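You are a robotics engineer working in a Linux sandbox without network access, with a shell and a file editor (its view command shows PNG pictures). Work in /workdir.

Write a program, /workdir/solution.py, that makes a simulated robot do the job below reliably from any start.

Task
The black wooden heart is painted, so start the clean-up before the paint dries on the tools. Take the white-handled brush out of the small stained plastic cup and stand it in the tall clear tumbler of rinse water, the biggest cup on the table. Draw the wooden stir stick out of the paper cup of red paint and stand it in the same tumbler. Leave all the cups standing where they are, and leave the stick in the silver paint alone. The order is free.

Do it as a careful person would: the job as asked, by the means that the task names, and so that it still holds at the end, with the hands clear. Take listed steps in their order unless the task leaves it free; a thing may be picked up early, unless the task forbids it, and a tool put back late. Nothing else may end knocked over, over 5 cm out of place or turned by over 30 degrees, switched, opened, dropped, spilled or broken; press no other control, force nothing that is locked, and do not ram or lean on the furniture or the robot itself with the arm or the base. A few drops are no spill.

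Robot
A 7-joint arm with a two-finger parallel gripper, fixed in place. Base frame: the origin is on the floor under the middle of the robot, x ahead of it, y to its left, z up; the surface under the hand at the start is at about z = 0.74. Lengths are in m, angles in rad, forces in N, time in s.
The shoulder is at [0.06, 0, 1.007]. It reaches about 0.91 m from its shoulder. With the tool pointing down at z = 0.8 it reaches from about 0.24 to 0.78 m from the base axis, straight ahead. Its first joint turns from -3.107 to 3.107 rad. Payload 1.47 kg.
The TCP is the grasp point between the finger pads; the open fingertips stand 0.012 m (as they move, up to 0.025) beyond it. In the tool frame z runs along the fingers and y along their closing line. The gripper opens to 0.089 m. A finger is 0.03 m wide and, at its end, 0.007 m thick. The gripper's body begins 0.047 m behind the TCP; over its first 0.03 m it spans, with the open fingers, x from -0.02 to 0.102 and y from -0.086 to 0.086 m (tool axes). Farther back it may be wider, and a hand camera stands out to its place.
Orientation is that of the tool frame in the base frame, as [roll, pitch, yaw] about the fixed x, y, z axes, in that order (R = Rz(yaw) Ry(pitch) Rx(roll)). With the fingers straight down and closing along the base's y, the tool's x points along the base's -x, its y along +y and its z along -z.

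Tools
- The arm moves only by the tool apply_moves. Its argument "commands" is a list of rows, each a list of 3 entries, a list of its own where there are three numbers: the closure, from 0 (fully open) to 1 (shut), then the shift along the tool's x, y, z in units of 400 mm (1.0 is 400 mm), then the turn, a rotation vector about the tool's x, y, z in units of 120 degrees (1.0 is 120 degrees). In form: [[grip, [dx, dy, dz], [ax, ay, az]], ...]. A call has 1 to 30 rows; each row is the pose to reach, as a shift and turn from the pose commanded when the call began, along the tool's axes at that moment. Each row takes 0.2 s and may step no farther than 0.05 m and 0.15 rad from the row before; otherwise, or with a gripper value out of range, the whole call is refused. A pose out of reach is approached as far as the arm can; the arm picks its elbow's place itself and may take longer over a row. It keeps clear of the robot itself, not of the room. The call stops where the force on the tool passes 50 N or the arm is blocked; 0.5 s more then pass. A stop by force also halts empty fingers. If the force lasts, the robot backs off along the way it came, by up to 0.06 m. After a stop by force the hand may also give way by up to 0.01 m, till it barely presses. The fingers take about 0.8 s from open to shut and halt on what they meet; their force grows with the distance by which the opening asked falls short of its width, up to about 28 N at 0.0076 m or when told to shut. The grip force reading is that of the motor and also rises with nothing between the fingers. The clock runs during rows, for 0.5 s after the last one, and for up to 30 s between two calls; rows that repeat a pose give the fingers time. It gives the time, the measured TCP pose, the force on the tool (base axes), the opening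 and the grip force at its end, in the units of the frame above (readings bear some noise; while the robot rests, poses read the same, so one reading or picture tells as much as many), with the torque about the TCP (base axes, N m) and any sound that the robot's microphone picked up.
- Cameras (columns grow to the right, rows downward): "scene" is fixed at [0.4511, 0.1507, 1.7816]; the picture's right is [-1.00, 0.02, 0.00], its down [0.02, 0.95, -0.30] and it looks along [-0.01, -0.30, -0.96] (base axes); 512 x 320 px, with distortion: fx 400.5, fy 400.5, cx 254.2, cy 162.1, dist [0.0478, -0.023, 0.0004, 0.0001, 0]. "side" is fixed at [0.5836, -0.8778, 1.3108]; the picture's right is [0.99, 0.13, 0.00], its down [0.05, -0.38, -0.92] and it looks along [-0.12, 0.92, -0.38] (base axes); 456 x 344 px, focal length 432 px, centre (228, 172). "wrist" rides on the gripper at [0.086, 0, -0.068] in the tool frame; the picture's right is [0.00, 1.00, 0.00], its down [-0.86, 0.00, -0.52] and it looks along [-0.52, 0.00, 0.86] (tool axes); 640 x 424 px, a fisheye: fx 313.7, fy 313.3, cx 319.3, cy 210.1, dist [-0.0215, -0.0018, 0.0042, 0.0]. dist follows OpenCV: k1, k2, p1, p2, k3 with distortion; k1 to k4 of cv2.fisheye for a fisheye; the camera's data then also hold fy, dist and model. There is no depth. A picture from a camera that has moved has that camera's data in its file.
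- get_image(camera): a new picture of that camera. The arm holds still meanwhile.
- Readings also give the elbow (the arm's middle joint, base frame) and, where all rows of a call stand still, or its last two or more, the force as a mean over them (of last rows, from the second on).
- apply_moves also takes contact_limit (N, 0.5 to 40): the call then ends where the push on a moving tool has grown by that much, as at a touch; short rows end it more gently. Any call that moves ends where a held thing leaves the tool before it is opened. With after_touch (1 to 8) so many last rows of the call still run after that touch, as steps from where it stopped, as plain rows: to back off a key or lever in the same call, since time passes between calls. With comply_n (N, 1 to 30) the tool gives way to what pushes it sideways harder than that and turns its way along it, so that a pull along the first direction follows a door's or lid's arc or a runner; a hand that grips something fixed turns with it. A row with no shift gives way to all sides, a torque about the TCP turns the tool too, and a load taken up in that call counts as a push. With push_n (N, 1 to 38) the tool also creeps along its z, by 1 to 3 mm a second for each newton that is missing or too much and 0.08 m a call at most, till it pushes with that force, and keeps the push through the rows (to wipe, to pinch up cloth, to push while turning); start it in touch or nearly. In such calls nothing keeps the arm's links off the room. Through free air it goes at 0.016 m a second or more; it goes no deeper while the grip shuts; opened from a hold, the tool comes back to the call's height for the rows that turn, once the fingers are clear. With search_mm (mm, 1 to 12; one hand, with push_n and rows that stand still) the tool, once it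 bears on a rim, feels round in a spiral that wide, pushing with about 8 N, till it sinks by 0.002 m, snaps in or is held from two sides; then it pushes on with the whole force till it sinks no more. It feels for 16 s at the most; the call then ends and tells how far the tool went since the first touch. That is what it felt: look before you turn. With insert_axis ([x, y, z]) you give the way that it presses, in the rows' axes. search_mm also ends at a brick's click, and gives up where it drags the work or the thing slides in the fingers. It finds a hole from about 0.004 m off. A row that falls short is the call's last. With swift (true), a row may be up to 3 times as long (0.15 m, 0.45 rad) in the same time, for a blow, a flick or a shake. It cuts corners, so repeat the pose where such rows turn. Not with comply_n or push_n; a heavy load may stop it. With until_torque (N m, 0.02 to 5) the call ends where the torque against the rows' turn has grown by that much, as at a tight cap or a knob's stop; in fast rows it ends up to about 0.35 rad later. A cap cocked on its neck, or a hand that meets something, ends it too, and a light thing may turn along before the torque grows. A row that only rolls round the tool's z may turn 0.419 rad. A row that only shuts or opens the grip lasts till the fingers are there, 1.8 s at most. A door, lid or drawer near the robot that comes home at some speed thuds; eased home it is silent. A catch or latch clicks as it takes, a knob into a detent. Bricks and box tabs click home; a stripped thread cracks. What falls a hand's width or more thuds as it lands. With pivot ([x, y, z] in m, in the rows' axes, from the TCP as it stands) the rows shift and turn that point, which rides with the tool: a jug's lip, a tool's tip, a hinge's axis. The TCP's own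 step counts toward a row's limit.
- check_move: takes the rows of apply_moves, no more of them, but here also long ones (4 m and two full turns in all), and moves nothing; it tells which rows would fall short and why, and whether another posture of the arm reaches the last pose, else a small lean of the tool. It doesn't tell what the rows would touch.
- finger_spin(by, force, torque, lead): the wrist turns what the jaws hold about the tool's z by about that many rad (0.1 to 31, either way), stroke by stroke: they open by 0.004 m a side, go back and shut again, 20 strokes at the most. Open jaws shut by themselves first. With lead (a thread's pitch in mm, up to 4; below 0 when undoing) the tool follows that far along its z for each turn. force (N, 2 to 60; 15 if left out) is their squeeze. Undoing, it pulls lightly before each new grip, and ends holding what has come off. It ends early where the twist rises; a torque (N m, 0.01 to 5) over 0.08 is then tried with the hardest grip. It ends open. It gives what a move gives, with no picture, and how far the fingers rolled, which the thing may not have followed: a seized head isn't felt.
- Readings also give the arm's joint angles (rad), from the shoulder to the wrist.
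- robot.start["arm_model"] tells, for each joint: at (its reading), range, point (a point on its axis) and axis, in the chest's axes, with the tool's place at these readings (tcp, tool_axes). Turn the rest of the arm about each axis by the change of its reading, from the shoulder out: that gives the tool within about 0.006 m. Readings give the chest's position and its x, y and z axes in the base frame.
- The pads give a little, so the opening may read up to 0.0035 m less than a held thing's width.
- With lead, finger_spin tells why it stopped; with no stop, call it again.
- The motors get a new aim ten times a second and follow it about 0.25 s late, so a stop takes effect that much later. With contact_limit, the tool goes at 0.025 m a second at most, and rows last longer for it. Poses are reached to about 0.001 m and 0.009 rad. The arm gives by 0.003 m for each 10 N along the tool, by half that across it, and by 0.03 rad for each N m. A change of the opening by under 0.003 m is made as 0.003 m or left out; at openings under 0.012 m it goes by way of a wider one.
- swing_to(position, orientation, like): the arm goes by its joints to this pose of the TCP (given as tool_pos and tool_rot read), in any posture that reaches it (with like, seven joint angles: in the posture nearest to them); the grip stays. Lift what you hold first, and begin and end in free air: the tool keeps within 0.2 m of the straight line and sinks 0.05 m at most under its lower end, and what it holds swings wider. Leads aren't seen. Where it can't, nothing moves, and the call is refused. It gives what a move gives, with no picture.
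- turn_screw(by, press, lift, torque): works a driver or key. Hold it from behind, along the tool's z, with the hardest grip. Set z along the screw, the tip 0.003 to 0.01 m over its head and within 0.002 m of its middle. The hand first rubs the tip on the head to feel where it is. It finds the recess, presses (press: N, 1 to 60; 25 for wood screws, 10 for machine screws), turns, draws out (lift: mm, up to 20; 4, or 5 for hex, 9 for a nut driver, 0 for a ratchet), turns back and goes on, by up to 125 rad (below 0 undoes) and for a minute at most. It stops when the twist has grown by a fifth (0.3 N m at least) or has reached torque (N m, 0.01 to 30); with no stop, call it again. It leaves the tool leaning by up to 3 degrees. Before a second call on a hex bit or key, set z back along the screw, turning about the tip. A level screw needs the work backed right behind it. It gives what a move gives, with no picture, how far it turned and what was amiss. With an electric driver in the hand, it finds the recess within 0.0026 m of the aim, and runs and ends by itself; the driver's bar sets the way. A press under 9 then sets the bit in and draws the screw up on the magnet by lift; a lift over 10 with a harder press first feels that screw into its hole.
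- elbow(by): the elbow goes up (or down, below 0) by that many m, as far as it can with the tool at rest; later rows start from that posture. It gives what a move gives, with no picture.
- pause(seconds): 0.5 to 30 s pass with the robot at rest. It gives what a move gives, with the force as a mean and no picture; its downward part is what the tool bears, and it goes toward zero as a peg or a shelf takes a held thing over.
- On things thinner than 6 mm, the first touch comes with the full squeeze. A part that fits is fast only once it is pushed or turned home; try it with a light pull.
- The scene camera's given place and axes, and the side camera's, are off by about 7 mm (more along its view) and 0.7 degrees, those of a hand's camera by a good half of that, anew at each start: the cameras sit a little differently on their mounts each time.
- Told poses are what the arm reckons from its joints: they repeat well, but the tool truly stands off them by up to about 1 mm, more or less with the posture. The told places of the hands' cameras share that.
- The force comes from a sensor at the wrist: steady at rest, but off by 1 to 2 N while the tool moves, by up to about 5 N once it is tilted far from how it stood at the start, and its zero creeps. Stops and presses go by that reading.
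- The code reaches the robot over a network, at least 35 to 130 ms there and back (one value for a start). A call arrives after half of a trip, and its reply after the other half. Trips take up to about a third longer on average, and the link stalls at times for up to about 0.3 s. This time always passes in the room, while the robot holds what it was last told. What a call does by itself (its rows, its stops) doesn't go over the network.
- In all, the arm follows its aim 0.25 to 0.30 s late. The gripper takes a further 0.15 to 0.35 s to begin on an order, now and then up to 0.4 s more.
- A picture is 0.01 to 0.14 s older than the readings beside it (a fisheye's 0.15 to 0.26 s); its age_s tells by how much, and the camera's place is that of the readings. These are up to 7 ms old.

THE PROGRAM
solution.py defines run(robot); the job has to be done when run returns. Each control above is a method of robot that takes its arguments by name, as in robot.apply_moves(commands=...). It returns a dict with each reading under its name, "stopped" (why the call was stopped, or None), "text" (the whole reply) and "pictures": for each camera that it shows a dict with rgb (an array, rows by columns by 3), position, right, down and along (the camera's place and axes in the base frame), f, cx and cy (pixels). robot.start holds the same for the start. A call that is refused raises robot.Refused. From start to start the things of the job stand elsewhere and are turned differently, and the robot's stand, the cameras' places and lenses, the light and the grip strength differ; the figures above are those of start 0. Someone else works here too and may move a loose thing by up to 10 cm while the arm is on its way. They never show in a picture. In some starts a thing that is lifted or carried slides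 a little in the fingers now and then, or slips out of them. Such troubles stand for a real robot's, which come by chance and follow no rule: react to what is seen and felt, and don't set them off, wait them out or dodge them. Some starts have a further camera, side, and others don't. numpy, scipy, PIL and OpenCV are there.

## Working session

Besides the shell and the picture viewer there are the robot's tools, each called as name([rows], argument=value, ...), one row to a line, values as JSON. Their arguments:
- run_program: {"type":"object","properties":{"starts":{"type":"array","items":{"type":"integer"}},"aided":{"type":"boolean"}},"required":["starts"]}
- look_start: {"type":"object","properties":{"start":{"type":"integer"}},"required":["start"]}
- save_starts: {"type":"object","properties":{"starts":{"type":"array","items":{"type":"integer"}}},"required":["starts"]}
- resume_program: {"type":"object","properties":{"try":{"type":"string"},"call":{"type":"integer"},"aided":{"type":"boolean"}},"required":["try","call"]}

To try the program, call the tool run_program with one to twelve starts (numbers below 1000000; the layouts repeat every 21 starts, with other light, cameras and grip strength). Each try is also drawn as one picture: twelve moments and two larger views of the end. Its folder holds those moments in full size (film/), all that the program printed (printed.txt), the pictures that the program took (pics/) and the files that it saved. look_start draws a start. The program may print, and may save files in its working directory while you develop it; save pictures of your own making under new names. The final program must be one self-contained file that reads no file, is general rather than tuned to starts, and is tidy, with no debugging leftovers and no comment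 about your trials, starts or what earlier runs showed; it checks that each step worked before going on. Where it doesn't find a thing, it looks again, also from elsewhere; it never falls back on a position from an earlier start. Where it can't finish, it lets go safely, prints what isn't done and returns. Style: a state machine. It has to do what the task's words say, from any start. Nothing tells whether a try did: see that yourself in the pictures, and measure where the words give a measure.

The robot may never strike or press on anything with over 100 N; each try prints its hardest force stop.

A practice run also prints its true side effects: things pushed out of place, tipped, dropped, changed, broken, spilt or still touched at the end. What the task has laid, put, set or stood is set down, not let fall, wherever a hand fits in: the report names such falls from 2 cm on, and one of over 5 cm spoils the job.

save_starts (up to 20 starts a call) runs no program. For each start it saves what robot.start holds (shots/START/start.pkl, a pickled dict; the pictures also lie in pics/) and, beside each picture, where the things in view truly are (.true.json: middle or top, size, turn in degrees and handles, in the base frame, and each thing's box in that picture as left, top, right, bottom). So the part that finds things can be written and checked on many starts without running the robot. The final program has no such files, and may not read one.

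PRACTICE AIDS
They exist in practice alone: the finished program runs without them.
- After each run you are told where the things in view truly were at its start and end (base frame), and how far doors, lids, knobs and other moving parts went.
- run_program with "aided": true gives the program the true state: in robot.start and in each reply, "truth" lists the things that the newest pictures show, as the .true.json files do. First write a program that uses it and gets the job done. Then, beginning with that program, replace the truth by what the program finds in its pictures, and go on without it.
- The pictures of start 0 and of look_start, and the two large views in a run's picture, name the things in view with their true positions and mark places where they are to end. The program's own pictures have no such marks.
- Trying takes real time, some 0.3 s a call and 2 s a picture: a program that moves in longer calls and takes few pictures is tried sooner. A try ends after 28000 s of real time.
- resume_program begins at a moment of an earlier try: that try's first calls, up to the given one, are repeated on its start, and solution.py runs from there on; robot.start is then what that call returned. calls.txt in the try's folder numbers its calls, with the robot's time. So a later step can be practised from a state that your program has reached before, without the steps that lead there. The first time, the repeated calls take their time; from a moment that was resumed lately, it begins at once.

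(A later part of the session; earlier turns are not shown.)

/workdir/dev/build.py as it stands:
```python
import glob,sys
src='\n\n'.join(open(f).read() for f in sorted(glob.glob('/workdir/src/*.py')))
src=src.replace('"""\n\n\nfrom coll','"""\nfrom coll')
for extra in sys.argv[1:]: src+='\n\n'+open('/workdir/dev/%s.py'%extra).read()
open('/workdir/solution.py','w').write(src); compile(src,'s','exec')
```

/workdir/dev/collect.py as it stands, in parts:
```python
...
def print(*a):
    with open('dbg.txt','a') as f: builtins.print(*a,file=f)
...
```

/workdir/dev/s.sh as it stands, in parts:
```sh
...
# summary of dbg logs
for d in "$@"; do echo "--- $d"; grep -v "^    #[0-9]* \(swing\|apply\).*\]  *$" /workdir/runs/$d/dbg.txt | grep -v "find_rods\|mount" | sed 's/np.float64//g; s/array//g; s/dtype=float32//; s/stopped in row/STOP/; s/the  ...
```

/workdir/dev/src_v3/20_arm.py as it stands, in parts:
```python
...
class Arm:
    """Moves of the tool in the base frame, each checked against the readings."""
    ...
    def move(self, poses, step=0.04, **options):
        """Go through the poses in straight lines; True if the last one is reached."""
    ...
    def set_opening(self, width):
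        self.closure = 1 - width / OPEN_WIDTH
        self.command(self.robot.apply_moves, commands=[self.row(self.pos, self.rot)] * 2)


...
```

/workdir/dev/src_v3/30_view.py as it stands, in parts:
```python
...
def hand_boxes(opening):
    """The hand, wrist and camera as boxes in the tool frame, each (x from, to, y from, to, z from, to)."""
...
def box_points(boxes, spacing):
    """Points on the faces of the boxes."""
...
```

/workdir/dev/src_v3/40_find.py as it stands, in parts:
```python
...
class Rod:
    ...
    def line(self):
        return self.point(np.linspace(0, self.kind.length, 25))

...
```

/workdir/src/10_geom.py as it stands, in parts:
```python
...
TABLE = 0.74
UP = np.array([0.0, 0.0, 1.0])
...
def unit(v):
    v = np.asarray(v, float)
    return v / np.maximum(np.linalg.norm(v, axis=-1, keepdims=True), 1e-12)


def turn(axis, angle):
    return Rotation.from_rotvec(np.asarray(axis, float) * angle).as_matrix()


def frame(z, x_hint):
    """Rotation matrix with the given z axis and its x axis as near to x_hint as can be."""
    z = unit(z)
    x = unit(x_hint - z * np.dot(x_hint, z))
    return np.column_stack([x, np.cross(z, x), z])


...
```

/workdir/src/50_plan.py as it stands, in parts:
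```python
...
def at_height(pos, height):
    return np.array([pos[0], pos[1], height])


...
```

```bash
cd /workdir && for d in 030_start152 030_start154 030_start157 030_start158 030_start159 029_start151 029_start153 029_start155 029_start156; do echo "-- $d"; awk '/HOOK/{h=1} h' runs/$d/dbg.txt | grep -A7 "== grasp" | grep "apply\|==" | sed 's/\[[-0-9., ]*\] \([0-9.]* \[\)/\1/; s/stopped in row/STOP/' | cut -c1-110; awk '/HOOK/{h=1} h' runs/$d/dbg.txt | grep "pick z\|inhand" | head -3; done
```

```text
-- 030_start152
== grasp stir stick 97.2
    #54 apply 98.1 [0.4552, -0.3284, 0.8014] 0.036 [0.4, -0.2, 0.0]  
    #55 apply 100.7 [0.4656, -0.291, 0.7701] 0.036 [0.0, 0.0, -0.1]  
    #56 apply 102.4 [0.4665, -0.2923, 0.7668] 0.036 [0.2, 0.4, 0.7] STOP 6: the force on the tool changed by a
    #57 apply 104.0 [0.4657, -0.2919, 0.7675] 0.0096 [-0.1, 0.0, 1.2]  
== draw stir stick 104.0
    #58 apply 105.5 [0.4664, -0.2893, 0.8155] 0.0 [0.1, 0.3, -0.4] STOP 5: the held thing left the tool; the c
== confirm stir stick 105.5
== grasp stir stick 159.2
    #85 apply 160.2 [0.4452, -0.3308, 0.7918] 0.0365 [0.4, -0.1, -0.2]  
    #86 apply 162.9 [0.4606, -0.2888, 0.7688] 0.0365 [0.4, 0.2, -0.5]  
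    #87 apply 164.7 [0.4607, -0.2891, 0.765] 0.0365 [0.1, 0.5, 0.7] STOP 6: the force on the tool changed by a
    #88 apply 166.3 [0.4606, -0.2893, 0.7654] 0.0096 [-0.1, 0.1, 1.4]  
== draw stir stick 166.3
    #89 apply 168.3 [0.4608, -0.2888, 0.8433] 0.0096 [0.0, 0.3, 0.0]  
    #90 apply 169.8 [0.4321, -0.2698, 0.961] 0.0 [0.4, 0.4, -0.4] STOP 5: the held thing left the tool; the co
   pick z [ 0.2333  0.7477 -0.6217] x [0.1852 0.5935 0.7833] slant 40.0
   pick z [ 0.3145  0.8161 -0.4849] x [0.1743 0.4524 0.8746] slant 30.0
   pick z [ 0.3145  0.8161 -0.4849] x [0.1743 0.4524 0.8746] slant 89.0
-- 030_start154
== grasp stir stick 97.5
    #55 apply 99.2 [0.3802, -0.2413, 0.817] 0.0357 [0.1, -0.5, -0.1]  
    #56 apply 102.0 [0.3905, -0.226, 0.7724] 0.0357 [-0.2, -0.7, -0.1]  
    #57 apply 103.8 [0.3898, -0.2255, 0.7683] 0.0357 [0.5, -0.2, 0.2] STOP 6: the force on the tool changed by
    #58 apply 105.4 [0.3898, -0.2257, 0.7688] 0.0095 [0.4, -0.7, 1.2]  
== draw stir stick 105.4
    #59 apply 107.4 [0.3908, -0.2231, 0.846] 0.0095 [0.1, -0.5, -0.2]  
    #60 apply 109.5 [0.3395, -0.1927, 1.0513] 0.0 [0.2, -0.5, 0.2] STOP 8: the held thing left the tool; the c
== grasp stir stick 183.3
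    #98 apply 184.2 [0.4864, -0.2023, 0.8163] 0.0361 [0.1, 0.0, 0.2]  
    #99 apply 187.1 [0.4833, -0.2266, 0.7721] 0.0361 [0.4, 0.2, 0.3]  
    #100 apply 189.0 [0.4836, -0.2266, 0.7687] 0.0361 [0.2, -0.2, 0.5] STOP 7: the force on the tool changed b
    #101 apply 190.6 [0.4838, -0.2265, 0.7692] 0.0095 [0.4, -0.1, 1.8]  
== draw stir stick 190.6
    #102 apply 192.6 [0.484, -0.2239, 0.8463] 0.0095 [0.0, -0.1, 0.5]  
    #103 apply 194.4 [0.4359, -0.2021, 1.0254] 0.0 [-0.2, -0.9, -0.7] STOP 8: the held thing left the tool; th
== grasp stir stick 242.8
    #129 apply 243.7 [0.3687, -0.284, 0.8176] 0.0357 [0.2, -0.1, 0.1]  
    #130 apply 246.3 [0.3838, -0.2939, 0.7719] 0.0357 [0.2, 0.1, 0.0]  
    #131 apply 248.1 [0.3837, -0.2939, 0.7681] 0.0357 [0.5, 0.0, 0.2] STOP 6: the force on the tool changed by
    #132 apply 249.7 [0.3836, -0.294, 0.7685] 0.0095 [0.5, -0.5, 1.7]  
== draw stir stick 249.7
    #133 apply 251.7 [0.3835, -0.2939, 0.8461] 0.0091 [0.4, 0.1, -0.1]  
    #134 apply 253.3 [0.3558, -0.272, 0.9681] 0.0 [0.3, -0.2, 0.2] STOP 5: the held thing left the tool; the c
== grasp stir stick 300.4
    #161 apply 301.4 [0.3432, -0.2491, 0.8181] 0.0361 [0.0, -0.1, 0.0]  
    #162 apply 304.0 [0.356, -0.2615, 0.7722] 0.0365 [0.1, -0.4, 0.1]  
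    #163 apply 305.7 [0.3556, -0.2617, 0.7683] 0.0361 [0.0, 0.3, 0.4] STOP 6: the force on the tool changed by
    #164 apply 307.3 [0.3555, -0.2619, 0.7688] 0.0095 [-0.5, -0.4, 2.7]  
== draw stir stick 307.3
    #165 apply 309.5 [0.3546, -0.2616, 0.8455] 0.0 [0.3, -0.4, 0.2] STOP 7: the held thing left the tool; the 
== confirm stir stick 309.5
   pick z [ 0.1748  0.333  -0.9266] x [-0.4307 -0.8204 -0.3761] slant 70.0
   pick z [ 0.1748  0.333  -0.9266] x [-0.4307 -0.8204 -0.3761] slant 111.0
   pick z [-0.0544 -0.476  -0.8778] x [ 0.0997  0.8721 -0.4791] slant 60.0
-- 030_start157
== grasp stir stick 97.9
    #54 apply 98.8 [0.4579, -0.2515, 0.8149] 0.0361 [0.9, 0.0, -0.2]  
    #55 apply 101.4 [0.4692, -0.2293, 0.7726] 0.0361 [0.7, 0.2, 0.1]  
    #56 apply 103.0 [0.4691, -0.2294, 0.7694] 0.0361 [0.8, 0.2, 0.0] STOP 5: the force on the tool changed by 
    #57 apply 104.6 [0.4691, -0.2296, 0.7699] 0.0097 [0.2, 0.1, 1.5]  
== draw stir stick 104.6
    #58 apply 106.7 [0.4704, -0.2278, 0.8463] 0.0097 [0.7, 0.2, -0.3]  
    #59 apply 109.7 [0.4174, -0.2016, 1.0523] 0.0097 [0.7, 0.3, 0.0]  
   pick z [ 0.2379  0.459  -0.856 ] x [-0.3939 -0.76   -0.517 ] slant 60.0
   inhand middle true [-0.0124  0.0002  0.0418] est [-0.014  -0.0002  0.0419]
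   inhand middle true [-0.0137 -0.0002  0.0412] est [-0.014  -0.0002  0.0419]
-- 030_start158
== grasp stir stick 95.0
    #55 apply 96.1 [0.3365, -0.19, 0.8185] 0.0356 [-0.4, -0.6, -0.3]  
    #56 apply 98.9 [0.3494, -0.1771, 0.772] 0.0356 [-0.5, -0.8, -0.2]  
    #57 apply 100.8 [0.3492, -0.1775, 0.7686] 0.0356 [-0.8, -0.6, 0.0] STOP 6: the force on the tool changed b
    #58 apply 102.4 [0.3492, -0.1776, 0.7691] 0.0097 [-0.2, -0.6, 1.3]  
== draw stir stick 102.4
    #59 apply 104.5 [0.3494, -0.1763, 0.8459] 0.0097 [-0.6, -0.7, -0.2]  
    #60 apply 106.9 [0.2969, -0.149, 1.0521] 0.0097 [-0.3, -0.6, -0.5]  
   pick z [ 0.2569  0.2501 -0.9335] x [0.6689 0.6512 0.3585] slant 70.0
   inhand middle true [ 0.0204 -0.0002  0.0371] est [ 0.021  -0.0001  0.0377]
   inhand middle true [ 0.0201 -0.0003  0.037 ] est [ 0.021  -0.0001  0.0377]
-- 030_start159
== grasp stir stick 99.1
    #54 apply 100.1 [0.4143, -0.2516, 0.793] 0.0365 [0.2, 0.1, 0.7]  
    #55 apply 102.7 [0.4128, -0.2077, 0.7688] 0.0365 [0.2, -0.1, 0.4]  
    #56 apply 104.4 [0.4118, -0.2083, 0.7654] 0.0365 [0.2, 0.1, 1.1] STOP 5: the force on the tool changed by 
    #57 apply 106.1 [0.4118, -0.2084, 0.7657] 0.0095 [0.0, -0.3, 1.8]  
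== draw stir stick 106.1
    #58 apply 108.1 [0.4119, -0.208, 0.8433] 0.0095 [0.3, 0.1, 0.3]  
    #59 apply 110.4 [0.3583, -0.1814, 1.0515] 0.0095 [0.2, 0.0, 0.2]  
   pick z [-0.0458  0.8676 -0.4951] x [-0.0261  0.4944  0.8688] slant 30.0
   inhand middle true [-0.0026  0.      0.0436] est [-0.0112 -0.0001  0.0445]
   inhand middle true [-0.0035 -0.0004  0.0437] est [-0.0112 -0.0001  0.0445]
-- 029_start151
== grasp stir stick 120.4
    #82 apply 121.3 [0.2981, -0.2055, 0.8177] 0.0355 [-0.7, 0.5, 0.4]  
    #83 apply 122.8 [0.3099, -0.1908, 0.7714] 0.0355 [-0.3, 0.4, 0.5]  
    #84 apply 124.6 [0.3097, -0.1912, 0.7686] 0.0355 [-0.2, 0.2, 0.9] STOP 6: the force on the tool changed by
    #85 apply 126.3 [0.3097, -0.1913, 0.7691] 0.0095 [-0.5, 0.5, 2.2]  
== draw stir stick 126.3
    #86 apply 128.3 [0.311, -0.1891, 0.8465] 0.0095 [-0.6, 0.5, 0.2]  
    #87 apply 130.5 [0.26, -0.1567, 1.0515] 0.0095 [0.1, 0.4, 0.3]  
   pick z [ 0.2315  0.2867 -0.9296] x [0.584  0.7232 0.3686] slant 70.0
   inhand middle true [0.0177 0.     0.0383] est [ 0.0181 -0.0004  0.0449]
   inhand middle true [0.0182 0.0004 0.038 ] est [ 0.0181 -0.0004  0.0449]
-- 029_start153
== grasp stir stick 93.4
    #53 apply 94.5 [0.3792, -0.2062, 0.818] 0.036 [0.0, -0.5, -0.1]  
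    #54 apply 96.1 [0.3887, -0.1909, 0.7712] 0.036 [0.2, -0.4, 0.7]  
    #55 apply 97.8 [0.3897, -0.1921, 0.7685] 0.036 [0.2, -0.4, 0.8] STOP 5: the force on the tool changed by a
    #56 apply 99.4 [0.3888, -0.1915, 0.7691] 0.0096 [0.4, -0.6, 1.9]  
== draw stir stick 99.4
    #57 apply 101.5 [0.3912, -0.189, 0.8459] 0.0096 [0.4, -0.3, 0.1]  
    #58 apply 103.8 [0.3372, -0.1623, 1.0518] 0.0096 [0.2, -0.3, 0.6]  
   pick z [ 0.2161  0.3032 -0.9281] x [-0.5386 -0.7559 -0.3723] slant 70.0
   inhand middle true [-0.0178 -0.0008  0.0379] est [-0.0194  0.0001  0.0418]
   inhand middle true [-0.0185 -0.0007  0.0381] est [-0.0194  0.0001  0.0418]
-- 029_start155
== grasp stir stick 96.8
    #61 apply 97.7 [0.3902, -0.1782, 0.8188] 0.0365 [-0.3, 0.2, 0.0]  
    #62 apply 99.3 [0.4027, -0.1661, 0.7711] 0.0365 [-0.4, -0.4, 0.2]  
    #63 apply 101.0 [0.4022, -0.166, 0.768] 0.0365 [-0.3, 0.2, 0.1] STOP 6: the force on the tool changed by a
    #64 apply 102.5 [0.4024, -0.1663, 0.7685] 0.0096 [0.4, -0.5, 1.5]  
== draw stir stick 102.5
    #65 apply 104.5 [0.4012, -0.1663, 0.8464] 0.0096 [-0.3, -0.4, 0.0]  
    #66 apply 106.7 [0.3461, -0.144, 1.0513] 0.0096 [-0.3, -0.2, -0.2]  
   pick z [ 0.2428  0.2453 -0.9386] x [0.6603 0.667  0.3451] slant 70.0
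   inhand middle true [0.0185 0.001  0.0356] est [ 0.0195 -0.0001  0.0418]
   inhand middle true [0.0185 0.0012 0.0361] est [ 0.0195 -0.0001  0.0418]
-- 029_start156
== grasp stir stick 90.8
    #56 apply 91.7 [0.3643, -0.209, 0.8164] 0.0356 [0.0, 0.6, 0.0]  
    #57 apply 93.3 [0.3695, -0.1871, 0.772] 0.0356 [-0.3, 0.5, -0.1]  
    #58 apply 95.0 [0.3707, -0.187, 0.769] 0.0356 [-0.2, 0.3, 0.4] STOP 6: the force on the tool changed by as
    #59 apply 96.6 [0.3708, -0.1871, 0.7694] 0.0096 [0.2, 0.3, 1.2]  
== draw stir stick 96.6
    #60 apply 99.0 [0.3686, -0.1857, 0.8465] 0.0 [-0.1, 0.2, -0.1] STOP 7: the held thing left the tool; the c
== confirm stir stick 99.0
== grasp stir stick 146.0
    #89 apply 147.7 [0.368, -0.2314, 0.8165] 0.036 [-0.4, 0.0, -0.2]  
    #90 apply 149.3 [0.3709, -0.2095, 0.7713] 0.036 [-0.1, 0.4, -0.2]  
    #91 apply 150.9 [0.3723, -0.2097, 0.769] 0.036 [-0.1, 0.2, 0.4] STOP 5: the force on the tool changed by a
    #92 apply 152.5 [0.372, -0.2099, 0.7696] 0.0096 [0.0, -0.3, 2.0]  
== draw stir stick 152.5
    #93 apply 154.5 [0.3715, -0.2076, 0.846] 0.0096 [-0.1, 0.0, -0.1]  
    #94 apply 156.8 [0.3205, -0.1777, 1.0525] 0.0096 [-0.1, -0.2, -0.1]  
   pick z [ 0.1045  0.4258 -0.8988] x [-0.2143 -0.8728 -0.4384] slant 65.0
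   pick z [ 0.0761  0.4402 -0.8947] x [-0.1523 -0.8816 -0.4468] slant 65.0
   inhand middle true [-0.0153  0.0005  0.0396] est [-0.0194  0.0002  0.0363]
```

```bash
cd /workdir && sed -n 50,62p runs/030_start154/calls.txt; ls dev; cat > dev/pinch.py <<'E'
import builtins
def run(robot):
    arm=Arm(robot); out=open('dbg.txt','w')
    def say(*a): builtins.print(*a,file=out,flush=True)
    def truth():
        tr=robot.get_image(camera='wrist')['truth']; tr=tr['things'] if isinstance(tr,dict) else tr
        t=[t for t in tr if t['name']=='red stir stick']
        if not t:
            tr=robot.get_image(camera='scene')['truth']; tr=tr['things'] if isinstance(tr,dict) else tr
            t=[t for t in tr if t['name']=='red stir stick']
        t=t[0]; az=np.radians(t['yaw']-90)
        return np.array(t['centre']),np.array([np.cos(az),np.sin(az),0]),t
    for slant,press,width,at in TRIALS:
        c,u,t=truth()
        if u@(-arm.rot[:,2])<0: u=-u
        s=np.radians(slant); z=-(u*np.cos(s)+UP*np.sin(s)); rot=frame(z,arm.rot[:,0]); rot=frame(z,np.cross(unit(np.cross(UP,u))*np.sign(unit(np.cross(UP,u))@arm.rot[:,1]),z))
        grip=c+u*(0.057-at)
        tips=box_points(hand_boxes(0.01)[:6:5],1); g=at_height(grip,TABLE+0.003-(tips@rot[2]).min())
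        arm.set_opening(0.03)
        arm.move([(g+0.02*UP,rot)],step=0.02); arm.move([(g,rot)],step=0.01)
        arm.move([(g-0.01*UP,rot)],step=0.001,contact_limit=2.5)
        if press: arm.move([(arm.pos-press*UP,rot)],step=0.001)
        arm.set_opening(width); p=arm.pos.copy()
        r=arm.reading; line=[slant,press,width,at,'z',r['tool_pos'][2],'w',r['grip_width'],'gf',r['gripper_force'],'F',r['ft_force'][2],'|']
        arm.move([(p+0.02*UP,rot)],step=0.012); line.append(arm.width)
        for k in range(3):
            if arm.width<0.0007: break
            arm.move([(p+0.05*UP,rot),(p+0.02*UP,rot)]*3,step=0.04); line.append(arm.width)
        if arm.width>0.0007:
            c2,u2,t=truth(); line+=['tilt',t['tilt']]
            arm.move([(p+0.002*UP,rot)],step=0.005)
        say(*line)
        arm.set_opening(0.03); arm.move([(p+0.06*UP,rot)],step=0.03)
TRIALS=[(70,0,0,.024),(70,0.002,0,.024),(70,0,0.0085,.024),(80,0,0,.024),(80,0.002,0,.024),(90,0,0,.024),(90,0.002,0,.024),(85,0.002,0,.024),(55,0,0,.024),(55,0.002,0,.024),(45,0.002,0,.024),(70,0,0,.024),(70,0.003,0,.024),(70,0,0,.04)]
E
python3 dev/build.py pinch
```

```text
50 88.5 s apply_moves
51 95.1 s apply_moves
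52 97.5 s apply_moves
53 97.6 s get_image
54 99.2 s apply_moves
55 102.0 s apply_moves
56 103.8 s apply_moves
57 105.4 s apply_moves
58 107.4 s apply_moves
59 109.5 s apply_moves
60 111.5 s apply_moves
61 113.8 s swing_to
62 113.8 s get_image
a.py
b.py
base.py
bench.py
build.py
c.py
collect.py
common.py
d.py
drop_collect.py
e.py
ed.py
f.py
fake.py
g.py
h.py
l.py
mkconf.py
peek.py
pinch.py
rp.py
s.sh
shim.py
slides.py
slip.py
slip2.py
slip3.py
solution_v1.py
solution_v2.py
src_015
src_v1
src_v2
src_v3
t.py
t10.py
t11.py
t12.py
t13.py
t14.py
t15.py
t16.py
t17.py
t18.py
t19.py
t2.py
t20.py
t21.py
t22.py
t23.py
t3.py
t4.py
t5.py
t6.py
t7.py
t8.py
t9.py
```

resume_program(try="030_start154", call=54, aided=true)

```text
start 154: the program ran to its end; ended at 253 s after 142 calls; force stops 0; side effects: none; picture: runs/031_start154/film.png
truly, at the start (base frame, m): art brush middle [0.822, -0.067, 0.814], turned 179.0 degrees; rinse cup middle [0.374, -0.069, 0.795], turned 3.0 degrees; red stir stick middle [0.577, -0.154, 0.791], turned -20.0 degrees; pearl paint flip lid middle [0.557, -0.298, 0.836], turned to -0.0 degrees (shut 0.0, open 150.0); gold paint flip lid middle [0.532, -0.354, 0.836], turned to -0.0 degrees (shut 0.0, open 150.0); pearl paint cap middle [0.557, -0.298, 0.824], turned -5.0 degrees; gold paint cap middle [0.532, -0.354, 0.824], turned -1.0 degrees; pearl paint bottle middle [0.557, -0.298, 0.784], turned -5.0 degrees; gold paint bottle middle [0.532, -0.354, 0.784], turned -1.0 degrees; red paint cup middle [0.585, -0.139, 0.768], turned -6.0 degrees; red paint tube middle [0.623, -0.04, 0.83], turned 173.0 degrees; gold paint cup middle [0.647, -0.158, 0.768], turned -10.0 degrees
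truly, at the end (base frame, m): art brush middle [0.822, -0.067, 0.814], turned 179.0 degrees; rinse cup middle [0.374, -0.069, 0.795], turned 3.0 degrees; red stir stick middle [0.468, -0.272, 0.741], turned -173.0 degrees; pearl paint bottle middle [0.557, -0.298, 0.784], turned -5.0 degrees; pearl paint cap middle [0.557, -0.298, 0.824], turned -5.0 degrees; pearl paint flip lid middle [0.557, -0.298, 0.836], turned to -0.0 degrees (shut 0.0, open 150.0); gold paint bottle middle [0.532, -0.354, 0.784], turned -1.0 degrees; gold paint cap middle [0.532, -0.354, 0.824], turned -1.0 degrees; gold paint flip lid middle [0.532, -0.354, 0.836], turned to -0.0 degrees (shut 0.0, open 150.0); red paint cup middle [0.583, -0.137, 0.768], turned 0.0 degrees; gold paint cup middle [0.647, -0.158, 0.768], turned -10.0 degrees; red paint tube middle [0.623, -0.04, 0.83], turned 173.0 degrees; portion cup middle [0.694, -0.37, 0.766], turned 161.0 degrees; silver paint cup middle [0.714, -0.095, 0.768], turned -14.0 degrees; silver stir stick middle [0.732, -0.096, 0.791], turned 87.0 degrees; texture paste tube middle [0.68, -0.011, 0.837], turned 169.0 degrees
truly, parts that move: pearl paint flip lid turns from 0 (shut) to 150 (open) degrees: -0 at the start, -0 to -0 on the way, -0 at the end; gold paint flip lid turns from 0 (shut) to 150 (open) degrees: -0 at the start, -0 to -0 on the way, -0 at the end
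```

```bash
cd /workdir && cat runs/031_start154/dbg.txt
```

```text
70 0 0 0.024 z 0.7687 w 0.0095 gf 28.0 F 2.6 | 0.0095 0.0095 0.0
70 0.002 0 0.024 z 0.7686 w 0.0095 gf 27.7 F 5.5 | 0.0095 0.0095 0.0
70 0 0.0085 0.024 z 0.7919 w 0.008 gf 0.1 F 0.1 | 0.008 0.008 0.008 0.008 tilt 90
80 0 0 0.024 z 0.7896 w 0.0 gf 22.8 F 0.0 | 0.0
80 0.002 0 0.024 z 0.7871 w 0.0 gf 22.4 F 0.1 | 0.0
90 0 0 0.024 z 0.7799 w 0.0 gf 23.1 F 0.1 | 0.0
90 0.002 0 0.024 z 0.7773 w 0.0 gf 22.6 F 0.2 | 0.0
85 0.002 0 0.024 z 0.7764 w 0.0 gf 22.5 F 0.0 | 0.0
55 0 0 0.024 z 0.778 w 0.0 gf 22.6 F 0.6 | 0.0
55 0.002 0 0.024 z 0.777 w 0.0 gf 23.1 F 0.0 | 0.0
45 0.002 0 0.024 z 0.7786 w 0.0 gf 22.6 F -0.3 | 0.0
70 0 0 0.024 z 0.7778 w 0.0 gf 22.6 F 0.1 | 0.0
70 0.003 0 0.024 z 0.7775 w 0.0 gf 23.0 F -0.2 | 0.0
70 0 0 0.04 z 0.777 w 0.0 gf 23.4 F 0.3 | 0.0
```

```bash
cd /workdir && ls runs/031_start154/film | head -30; ls runs/031_start154/pics | tail -3
```

```text
00_0s.png
01_29s.png
02_40s.png
03_61s.png
04_95s.png
05_107s.png
06_127s.png
07_143s.png
08_171s.png
09_202s.png
10_225s.png
11_253s.png
205_wrist.png
216_wrist.json
216_wrist.png
```

View /workdir/runs/031_start154/film.png

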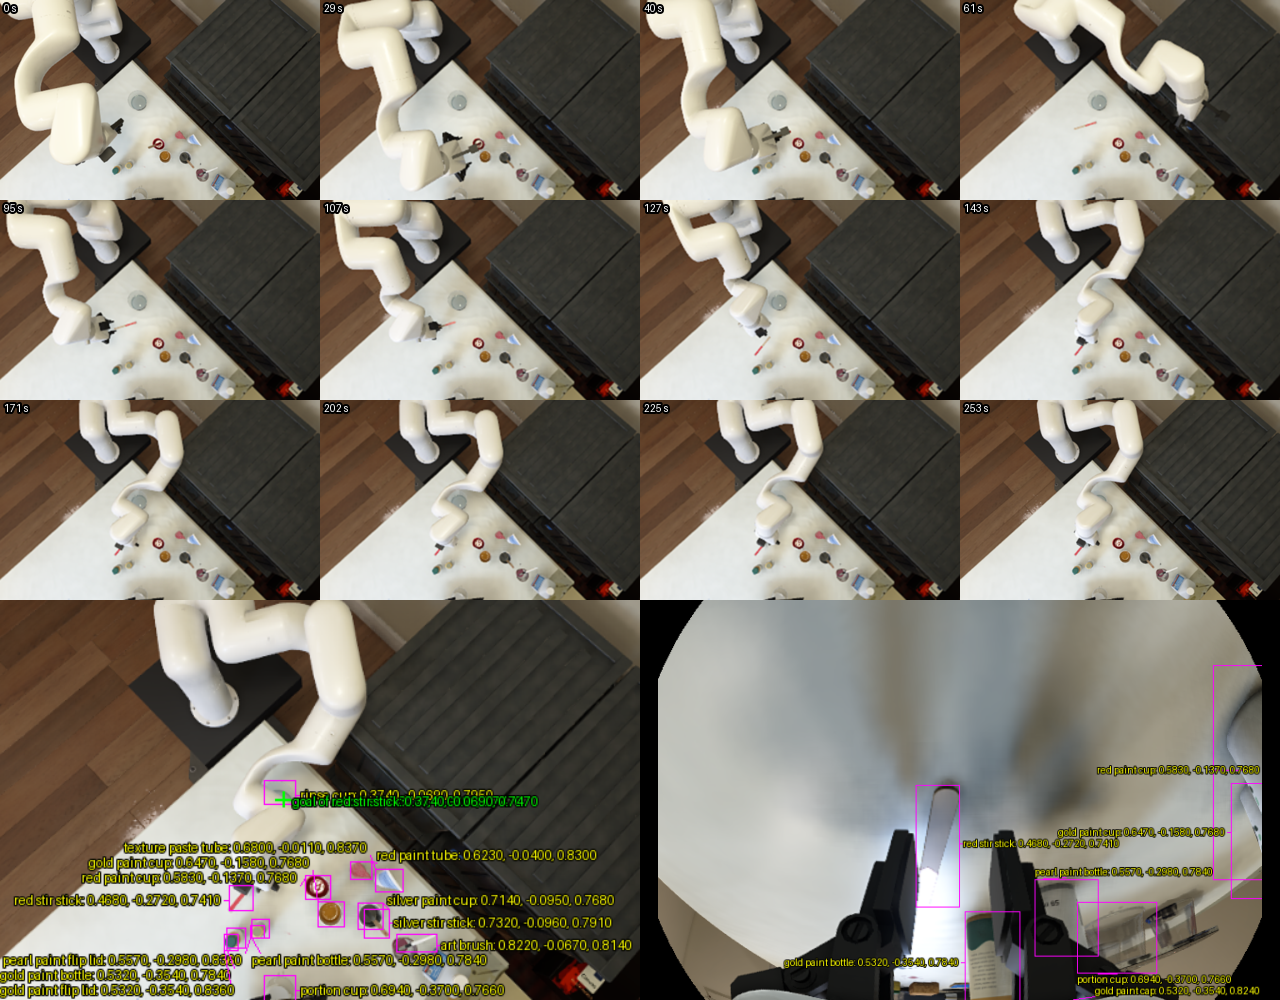

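```bash
cd /workdir && cat > dev/pinch.py <<'E'
import builtins
def run(robot):
    arm=Arm(robot); out=open('dbg.txt','w')
    def say(*a): builtins.print(*a,file=out,flush=True)
    def truth():
        for cam in ('wrist','scene'):
            tr=robot.get_image(camera=cam)['truth']; tr=tr['things'] if isinstance(tr,dict) else tr
            t=[t for t in tr if t['name']=='red stir stick']
            if t: break
        if not t: return None
        t=t[0]; az=np.radians(t['yaw']-90)
        return np.array(t['centre']),np.array([np.cos(az),np.sin(az),0]),t
    HOME=np.array([0.36,-0.40,0]); U0=np.array([-0.6,-0.8,0])
    for n,(slant,press,width,at) in enumerate(TRIALS):
        found=truth()
        if not found: say('lost'); return
        c,u,t=found
        if u@U0<0: u=-u
        def rot_for(u):
            s=np.radians(slant); z=-(u*np.cos(s)+UP*np.sin(s)); y=unit(np.cross(UP,u)); y=y*np.sign(y@arm.rot[:,1]); return frame(z,np.cross(y,z))
        rot=rot_for(u)
        grip=c+u*(0.057-at)
        tips=box_points(hand_boxes(0.01)[:6:5],1); g=at_height(grip,TABLE+0.003-(tips@rot[2]).min())
        arm.set_opening(0.03)
        arm.move([(g+0.02*UP,rot)],step=0.03); arm.move([(g,rot)],step=0.01)
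        arm.move([(g-0.01*UP,rot)],step=0.001,contact_limit=2.5)
        if press: arm.move([(arm.pos-press*UP,rot)],step=0.001)
        arm.set_opening(width); p=arm.pos.copy()
        r=arm.reading; line=[slant,press,width,at,c[:2],t['yaw'],t['tilt'],'z',r['tool_pos'][2],'w',r['grip_width'],'gf',r['gripper_force'],'F',r['ft_force'][2],'|']
        held=lambda: arm.width>0.0085
        arm.move([(p+0.012*UP,rot)],step=0.012); line.append(arm.width)
        if held():
            p=at_height(HOME,p[2]); rot=rot_for(U0); arm.move([(p+0.012*UP,rot)],step=0.04); line.append(arm.width)
        for k in range(4 if n else 0):
            if not held(): break
            arm.move([(p+0.035*UP,rot),(p+0.012*UP,rot)]*3,step=0.04); line.append(arm.width)
        if held():
            arm.move([(p+0.002*UP,rot)],step=0.005)
        say(*line)
        arm.set_opening(0.03); arm.move([(arm.pos+0.05*UP,arm.rot)],step=0.03)
TRIALS=[(70,0,0,.024),(70,0,0.008,.024),(80,0,0,.024),(80,0.002,0,.024),(90,0,0,.024),(90,0.002,0,.024),(85,0.002,0,.024),(55,0,0,.024),(55,0.002,0,.024),(45,0.002,0,.024),(70,0,0,.024),(70,0.003,0,.024),(70,0,0,.04)]
E
python3 dev/build.py pinch
```

```text
(no output)
```

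resume_program(try="030_start154", call=54, aided=true)

```text
start 154: the program ran to its end; ended at 319 s after 175 calls; force stops 0; side effects: none; picture: runs/032_start154/film.png
truly, at the start (base frame, m): art brush middle [0.822, -0.067, 0.814], turned 179.0 degrees; rinse cup middle [0.374, -0.069, 0.795], turned 3.0 degrees; red stir stick middle [0.577, -0.154, 0.791], turned -20.0 degrees; pearl paint flip lid middle [0.557, -0.298, 0.836], turned to -0.0 degrees (shut 0.0, open 150.0); gold paint flip lid middle [0.532, -0.354, 0.836], turned to -0.0 degrees (shut 0.0, open 150.0); pearl paint cap middle [0.557, -0.298, 0.824], turned -5.0 degrees; gold paint cap middle [0.532, -0.354, 0.824], turned -1.0 degrees; pearl paint bottle middle [0.557, -0.298, 0.784], turned -5.0 degrees; gold paint bottle middle [0.532, -0.354, 0.784], turned -1.0 degrees; red paint cup middle [0.585, -0.139, 0.768], turned -6.0 degrees; red paint tube middle [0.623, -0.04, 0.83], turned 173.0 degrees; gold paint cup middle [0.647, -0.158, 0.768], turned -10.0 degrees
truly, at the end (base frame, m): art brush middle [0.822, -0.067, 0.814], turned 179.0 degrees; rinse cup middle [0.374, -0.069, 0.795], turned 3.0 degrees; red stir stick middle [0.37, -0.385, 0.741], turned 143.0 degrees; gold paint cap middle [0.532, -0.354, 0.824], turned -1.0 degrees; gold paint flip lid middle [0.532, -0.354, 0.836], turned to -0.0 degrees (shut 0.0, open 150.0); gold paint bottle middle [0.532, -0.354, 0.784], turned -1.0 degrees; pearl paint cap middle [0.557, -0.298, 0.824], turned -5.0 degrees; pearl paint flip lid middle [0.557, -0.298, 0.836], turned to -0.0 degrees (shut 0.0, open 150.0); pearl paint bottle middle [0.557, -0.298, 0.784], turned -5.0 degrees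; portion cup middle [0.694, -0.37, 0.766], turned 161.0 degrees; red paint cup middle [0.583, -0.137, 0.768], turned 0.0 degrees; portion cup middle [0.691, -0.499, 0.766], turned 157.0 degrees; gold paint cup middle [0.647, -0.158, 0.768], turned -10.0 degrees; painted heart middle [0.747, -0.457, 0.795], turned -90.0 degrees; red paint tube middle [0.623, -0.04, 0.83], turned 173.0 degrees; portion cup middle [0.805, -0.362, 0.766], turned 152.0 degrees
truly, parts that move: pearl paint flip lid turns from 0 (shut) to 150 (open) degrees: -0 at the start, -0 to -0 on the way, -0 at the end; gold paint flip lid turns from 0 (shut) to 150 (open) degrees: -0 at the start, -0 to -0 on the way, -0 at the end
```

```bash
cd /workdir && cat $(ls -d runs/*_start154 | tail -1)/dbg.txt
```

```text
70 0 0 0.024 [ 0.405 -0.198] -28.0 90 z 0.7687 w 0.0095 gf 28.0 F 2.6 | 0.0095 0.0095
70 0 0.008 0.024 [ 0.379 -0.372] -36.0 90 z 0.7686 w 0.0095 gf 20.9 F -0.1 | 0.0095 0.0095 0.0125 0.008
80 0 0 0.024 [ 0.378 -0.369] -40.0 90 z 0.7673 w 0.0095 gf 28.0 F 0.8 | 0.0095 0.0095 0.0095 0.0095 0.0095 0.0095
80 0.002 0 0.024 [ 0.379 -0.374] -37.0 90 z 0.7671 w 0.0095 gf 27.8 F 4.7 | 0.0095 0.0095 0.0095 0.0095 0.0095 0.0095
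90 0 0 0.024 [ 0.381 -0.372] -37.0 90 z 0.7659 w 0.0 gf 21.7 F 3.4 | 0.0
90 0.002 0 0.024 [ 0.385 -0.374] -35.0 90 z 0.7659 w 0.0 gf 22.1 F 6.7 | 0.0
85 0.002 0 0.024 [ 0.389 -0.376] -35.0 90 z 0.7669 w 0.0 gf 21.7 F 6.9 | 0.0
55 0 0 0.024 [ 0.391 -0.376] -34.0 90 z 0.7697 w 0.0087 gf 28.4 F 1.0 | 0.0087 0.0087 0.0087 0.0087 0.0087 0.0
55 0.002 0 0.024 [ 0.369 -0.369] 152.0 90 z 0.7689 w 0.0095 gf 27.9 F 4.6 | 0.0095 0.0095 0.0095 0.0095 0.0095 0.0095
45 0.002 0 0.024 [ 0.38  -0.372] 143.0 90 z 0.7686 w 0.0095 gf 27.8 F 4.0 | 0.0095 0.0095 0.0095 0.0095 0.0095 0.0095
70 0 0 0.024 [ 0.38  -0.372] 143.0 90 z 0.7686 w 0.0095 gf 27.9 F 0.6 | 0.0095 0.0095 0.0095 0.0095 0.0095 0.0095
70 0.003 0 0.024 [ 0.38  -0.373] 144.0 90 z 0.7686 w 0.0095 gf 28.3 F 5.7 | 0.0095 0.0095 0.0095 0.0095 0.0095 0.0095
70 0 0 0.04 [ 0.381 -0.372] 143.0 90 z 0.7686 w 0.0095 gf 28.2 F 0.7 | 0.0095 0.0095 0.0095 0.0095 0.0095 0.0095
```

```bash
cd /workdir && python3 - <<'E'
s=open('dev/pinch.py').read()
s=s.replace("rot=rot_for(u)\n","rot=rot_for(turn(UP,rng.normal()*0.025)@u)\n")
s=s.replace("grip=c+u*(0.057-at)","grip=c+u*(0.057-at)+rot[:,1]*rng.uniform(-0.003,0.003)")
s=s.replace("    HOME=","    rng=np.random.default_rng(1)\n    HOME=")
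s=s.replace("range(4 if n else 0)","range(3 if n else 0)")
s=s[:s.index('TRIALS=[')]+"TRIALS=[(70,0,0,.024)]+[(70,0,0,.024),(70,0.002,0,.024),(70,0.005,0,.024),(45,0,0,.024),(45,0.002,0,.024),(78,0.002,0,.024)]*9\n"
open('dev/pinch.py','w').write(s)
E
python3 dev/build.py pinch
```

```text
(no output)
```

resume_program(try="030_start154", call=54, aided=true)

```text
start 154: the program ran to its end; ended at 950 s after 680 calls; force stops 1, the hardest at 50 N; side effects: none; picture: runs/033_start154/film.png
truly, at the start (base frame, m): art brush middle [0.822, -0.067, 0.814], turned 179.0 degrees; rinse cup middle [0.374, -0.069, 0.795], turned 3.0 degrees; red stir stick middle [0.577, -0.154, 0.791], turned -20.0 degrees; pearl paint flip lid middle [0.557, -0.298, 0.836], turned to -0.0 degrees (shut 0.0, open 150.0); gold paint flip lid middle [0.532, -0.354, 0.836], turned to -0.0 degrees (shut 0.0, open 150.0); pearl paint cap middle [0.557, -0.298, 0.824], turned -5.0 degrees; gold paint cap middle [0.532, -0.354, 0.824], turned -1.0 degrees; pearl paint bottle middle [0.557, -0.298, 0.784], turned -5.0 degrees; gold paint bottle middle [0.532, -0.354, 0.784], turned -1.0 degrees; red paint cup middle [0.585, -0.139, 0.768], turned -6.0 degrees; red paint tube middle [0.623, -0.04, 0.83], turned 173.0 degrees; gold paint cup middle [0.647, -0.158, 0.768], turned -10.0 degrees
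truly, at the end (base frame, m): art brush middle [0.822, -0.067, 0.814], turned 179.0 degrees; rinse cup middle [0.374, -0.069, 0.795], turned 3.0 degrees; red stir stick middle [0.378, -0.369, 0.745], turned -125.0 degrees; gold paint cap middle [0.532, -0.354, 0.824], turned -1.0 degrees; gold paint flip lid middle [0.532, -0.354, 0.836], turned to -0.0 degrees (shut 0.0, open 150.0); gold paint bottle middle [0.532, -0.354, 0.784], turned -1.0 degrees; pearl paint cap middle [0.557, -0.298, 0.824], turned -5.0 degrees; pearl paint flip lid middle [0.557, -0.298, 0.836], turned to -0.0 degrees (shut 0.0, open 150.0); pearl paint bottle middle [0.557, -0.298, 0.784], turned -5.0 degrees; red paint cup middle [0.583, -0.137, 0.768], turned 0.0 degrees; portion cup middle [0.694, -0.37, 0.766], turned 161.0 degrees; gold paint cup middle [0.647, -0.158, 0.768], turned -10.0 degrees; portion cup middle [0.691, -0.499, 0.766], turned 157.0 degrees; red paint tube middle [0.623, -0.04, 0.83], turned 173.0 degrees; painted heart middle [0.747, -0.457, 0.795], turned -90.0 degrees; silver paint cup middle [0.714, -0.095, 0.768], turned -14.0 degrees
truly, parts that move: pearl paint flip lid turns from 0 (shut) to 150 (open) degrees: -0 at the start, -0 to -0 on the way, -0 at the end; gold paint flip lid turns from 0 (shut) to 150 (open) degrees: -0 at the start, -0 to -0 on the way, -0 at the end
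```

```bash
cd /workdir && sort -s -k1,2 $(ls -d runs/*_start154 | tail -1)/dbg.txt | sed 's/ 0 0.024//; s/0.0095/H/g; s/  */ /g'
```

```text
45 0 [ 0.38 -0.369] -36.0 90 z 0.7685 w H gf 28.0 F 0.8 | H H H H H
45 0 [ 0.38 -0.371] -35.0 90 z 0.7686 w H gf 28.3 F 0.3 | H H H 0.0084
45 0 [ 0.38 -0.371] 145.0 90 z 0.7684 w H gf 28.0 F -0.4 | H H H H H
45 0 [ 0.379 -0.372] -35.0 90 z 0.7683 w H gf 27.3 F -0.2 | H H H H H
45 0 [ 0.395 -0.375] -34.0 90 z 0.7684 w H gf 28.0 F -0.2 | H H H H H
45 0 [ 0.409 -0.371] -25.0 90 z 0.7685 w H gf 27.9 F -0.2 | H H H H H
45 0 [ 0.378 -0.369] -125.0 90 z 0.7682 w 0.0 gf 22.6 F -0.6 | 0.0
45 0 [ 0.378 -0.369] -125.0 90 z 0.7683 w 0.0 gf 22.4 F -0.7 | 0.0
45 0 [ 0.378 -0.369] -125.0 90 z 0.7682 w 0.0 gf 23.1 F -0.7 | 0.0
45 0.002 [ 0.379 -0.372] -36.0 90 z 0.7682 w H gf 27.9 F 4.2 | H H H H H
45 0.002 [ 0.38 -0.37] -38.0 90 z 0.7683 w H gf 28.1 F 4.7 | H H H H H
45 0.002 [ 0.38 -0.374] 143.0 90 z 0.7684 w H gf 27.9 F 5.0 | H H H H H
45 0.002 [ 0.378 -0.373] -35.0 90 z 0.7682 w H gf 27.8 F 4.4 | H H H H H
45 0.002 [ 0.38 -0.373] -37.0 90 z 0.7685 w H gf 27.5 F 4.0 | H H H H H
45 0.002 [ 0.381 -0.374] -39.0 90 z 0.7683 w H gf 27.7 F 4.1 | H H 0.0
45 0.002 [ 0.378 -0.369] -125.0 90 z 0.768 w 0.0 gf 22.5 F 3.4 | 0.0
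45 0.002 [ 0.378 -0.369] -125.0 90 z 0.7678 w 0.0 gf 22.6 F 3.5 | 0.0
45 0.002 [ 0.378 -0.369] -125.0 90 z 0.7678 w 0.0 gf 22.9 F 4.0 | 0.0
70 0 [ 0.405 -0.198] -28.0 90 z 0.7688 w H gf 28.0 F 2.1 | H H
70 0 [ 0.381 -0.373] -38.0 90 z 0.7686 w H gf 28.4 F 0.9 | H H 0.0
70 0 [ 0.381 -0.372] -37.0 90 z 0.7686 w H gf 27.9 F 0.3 | H H H H 0.0
70 0 [ 0.324 -0.33 ] -153.0 90 z 0.7687 w H gf 28.0 F 0.9 | H 0.0
70 0 [ 0.382 -0.372] 142.0 90 z 0.7688 w H gf 28.2 F 0.6 | H H H 0.0
70 0 [ 0.38 -0.373] -37.0 90 z 0.7685 w H gf 28.1 F 0.2 | H H H H H
70 0 [ 0.396 -0.375] -27.0 90 z 0.7686 w H gf 28.2 F 0.3 | H H H 0.0
70 0 [ 0.38 -0.374] -37.0 90 z 0.7687 w H gf 28.0 F 0.0 | H H H H H
70 0 [ 0.378 -0.369] -125.0 90 z 0.7688 w 0.0 gf 22.6 F -0.4 | 0.0
70 0 [ 0.378 -0.369] -125.0 90 z 0.7685 w 0.0 gf 22.3 F -0.1 | 0.0
70 0.002 [ 0.379 -0.371] -30.0 90 z 0.7686 w H gf 28.1 F 4.8 | H H H 0.0
70 0.002 [ 0.393 -0.381] -24.0 90 z 0.7687 w H gf 28.0 F 3.6 | H H H H H
70 0.002 [ 0.353 -0.347] 178.0 90 z 0.7685 w H gf 28.1 F 4.2 | H H H H H
70 0.002 [ 0.376 -0.367] 138.0 90 z 0.7686 w H gf 27.6 F 4.8 | H H 0.0
70 0.002 [ 0.382 -0.374] -39.0 90 z 0.7688 w H gf 28.2 F 5.0 | H H H H 0.0
70 0.002 [ 0.387 -0.378] -52.0 90 z 0.7684 w H gf 28.0 F 4.9 | H H H H H
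70 0.002 [ 0.38 -0.373] -36.0 90 z 0.7682 w 0.0019 gf 24.0 F 4.6 | 0.0019
70 0.002 [ 0.378 -0.369] -125.0 90 z 0.7679 w 0.0 gf 23.4 F 5.9 | 0.0
70 0.002 [ 0.378 -0.369] -125.0 90 z 0.7679 w 0.0 gf 22.9 F 4.8 | 0.0
70 0.005 [ 0.366 -0.346] -5.0 90 z 0.7685 w H gf 27.9 F 10.6 | H H 0.0
70 0.005 [ 0.381 -0.372] -37.0 90 z 0.7685 w H gf 27.8 F 10.2 | H H H H H
70 0.005 [ 0.381 -0.373] 143.0 90 z 0.7685 w H gf 27.8 F 9.9 | H H H H H
70 0.005 [ 0.412 -0.394] -73.0 90 z 0.7685 w H gf 26.8 F 9.1 | H H H H H
70 0.005 [ 0.381 -0.372] -34.0 90 z 0.7684 w H gf 27.9 F 9.2 | H 0.0
70 0.005 [ 0.379 -0.372] -34.0 90 z 0.7685 w H gf 28.2 F 10.5 | H H 0.0
70 0.005 [ 0.378 -0.369] -125.0 90 z 0.7678 w 0.0 gf 20.5 F 10.8 | 0.0
70 0.005 [ 0.378 -0.369] -125.0 90 z 0.7679 w 0.0011 gf 1.6 F 12.0 | 0.0004
70 0.005 [ 0.378 -0.369] -125.0 90 z 0.768 w 0.0 gf 22.6 F -0.2 | 0.0
78 0.002 [ 0.38 -0.373] -37.0 90 z 0.7675 w H gf 27.7 F 4.6 | H H H H H
78 0.002 [ 0.382 -0.373] -38.0 90 z 0.7674 w H gf 28.1 F 4.8 | H H 0.0
78 0.002 [ 0.381 -0.372] 141.0 90 z 0.7675 w H gf 28.4 F 5.2 | H H H H H
78 0.002 [ 0.381 -0.373] -38.0 90 z 0.7676 w H gf 28.5 F 4.3 | H H H H H
78 0.002 [ 0.38 -0.373] -37.0 90 z 0.7674 w H gf 27.6 F 4.7 | H H H 0.0
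78 0.002 [ 0.381 -0.373] -36.0 90 z 0.7675 w 0.0091 gf 27.9 F 5.0 | 0.0091 0.0091 0.0091 0.0091 0.0091
78 0.002 [ 0.378 -0.369] -125.0 90 z 0.7668 w 0.0 gf 22.1 F 4.0 | 0.0
78 0.002 [ 0.378 -0.369] -125.0 90 z 0.7669 w 0.0 gf 21.6 F 3.9 | 0.0
78 0.002 [ 0.378 -0.369] -125.0 90 z 0.7668 w 0.0 gf 22.9 F 4.3 | 0.0
```

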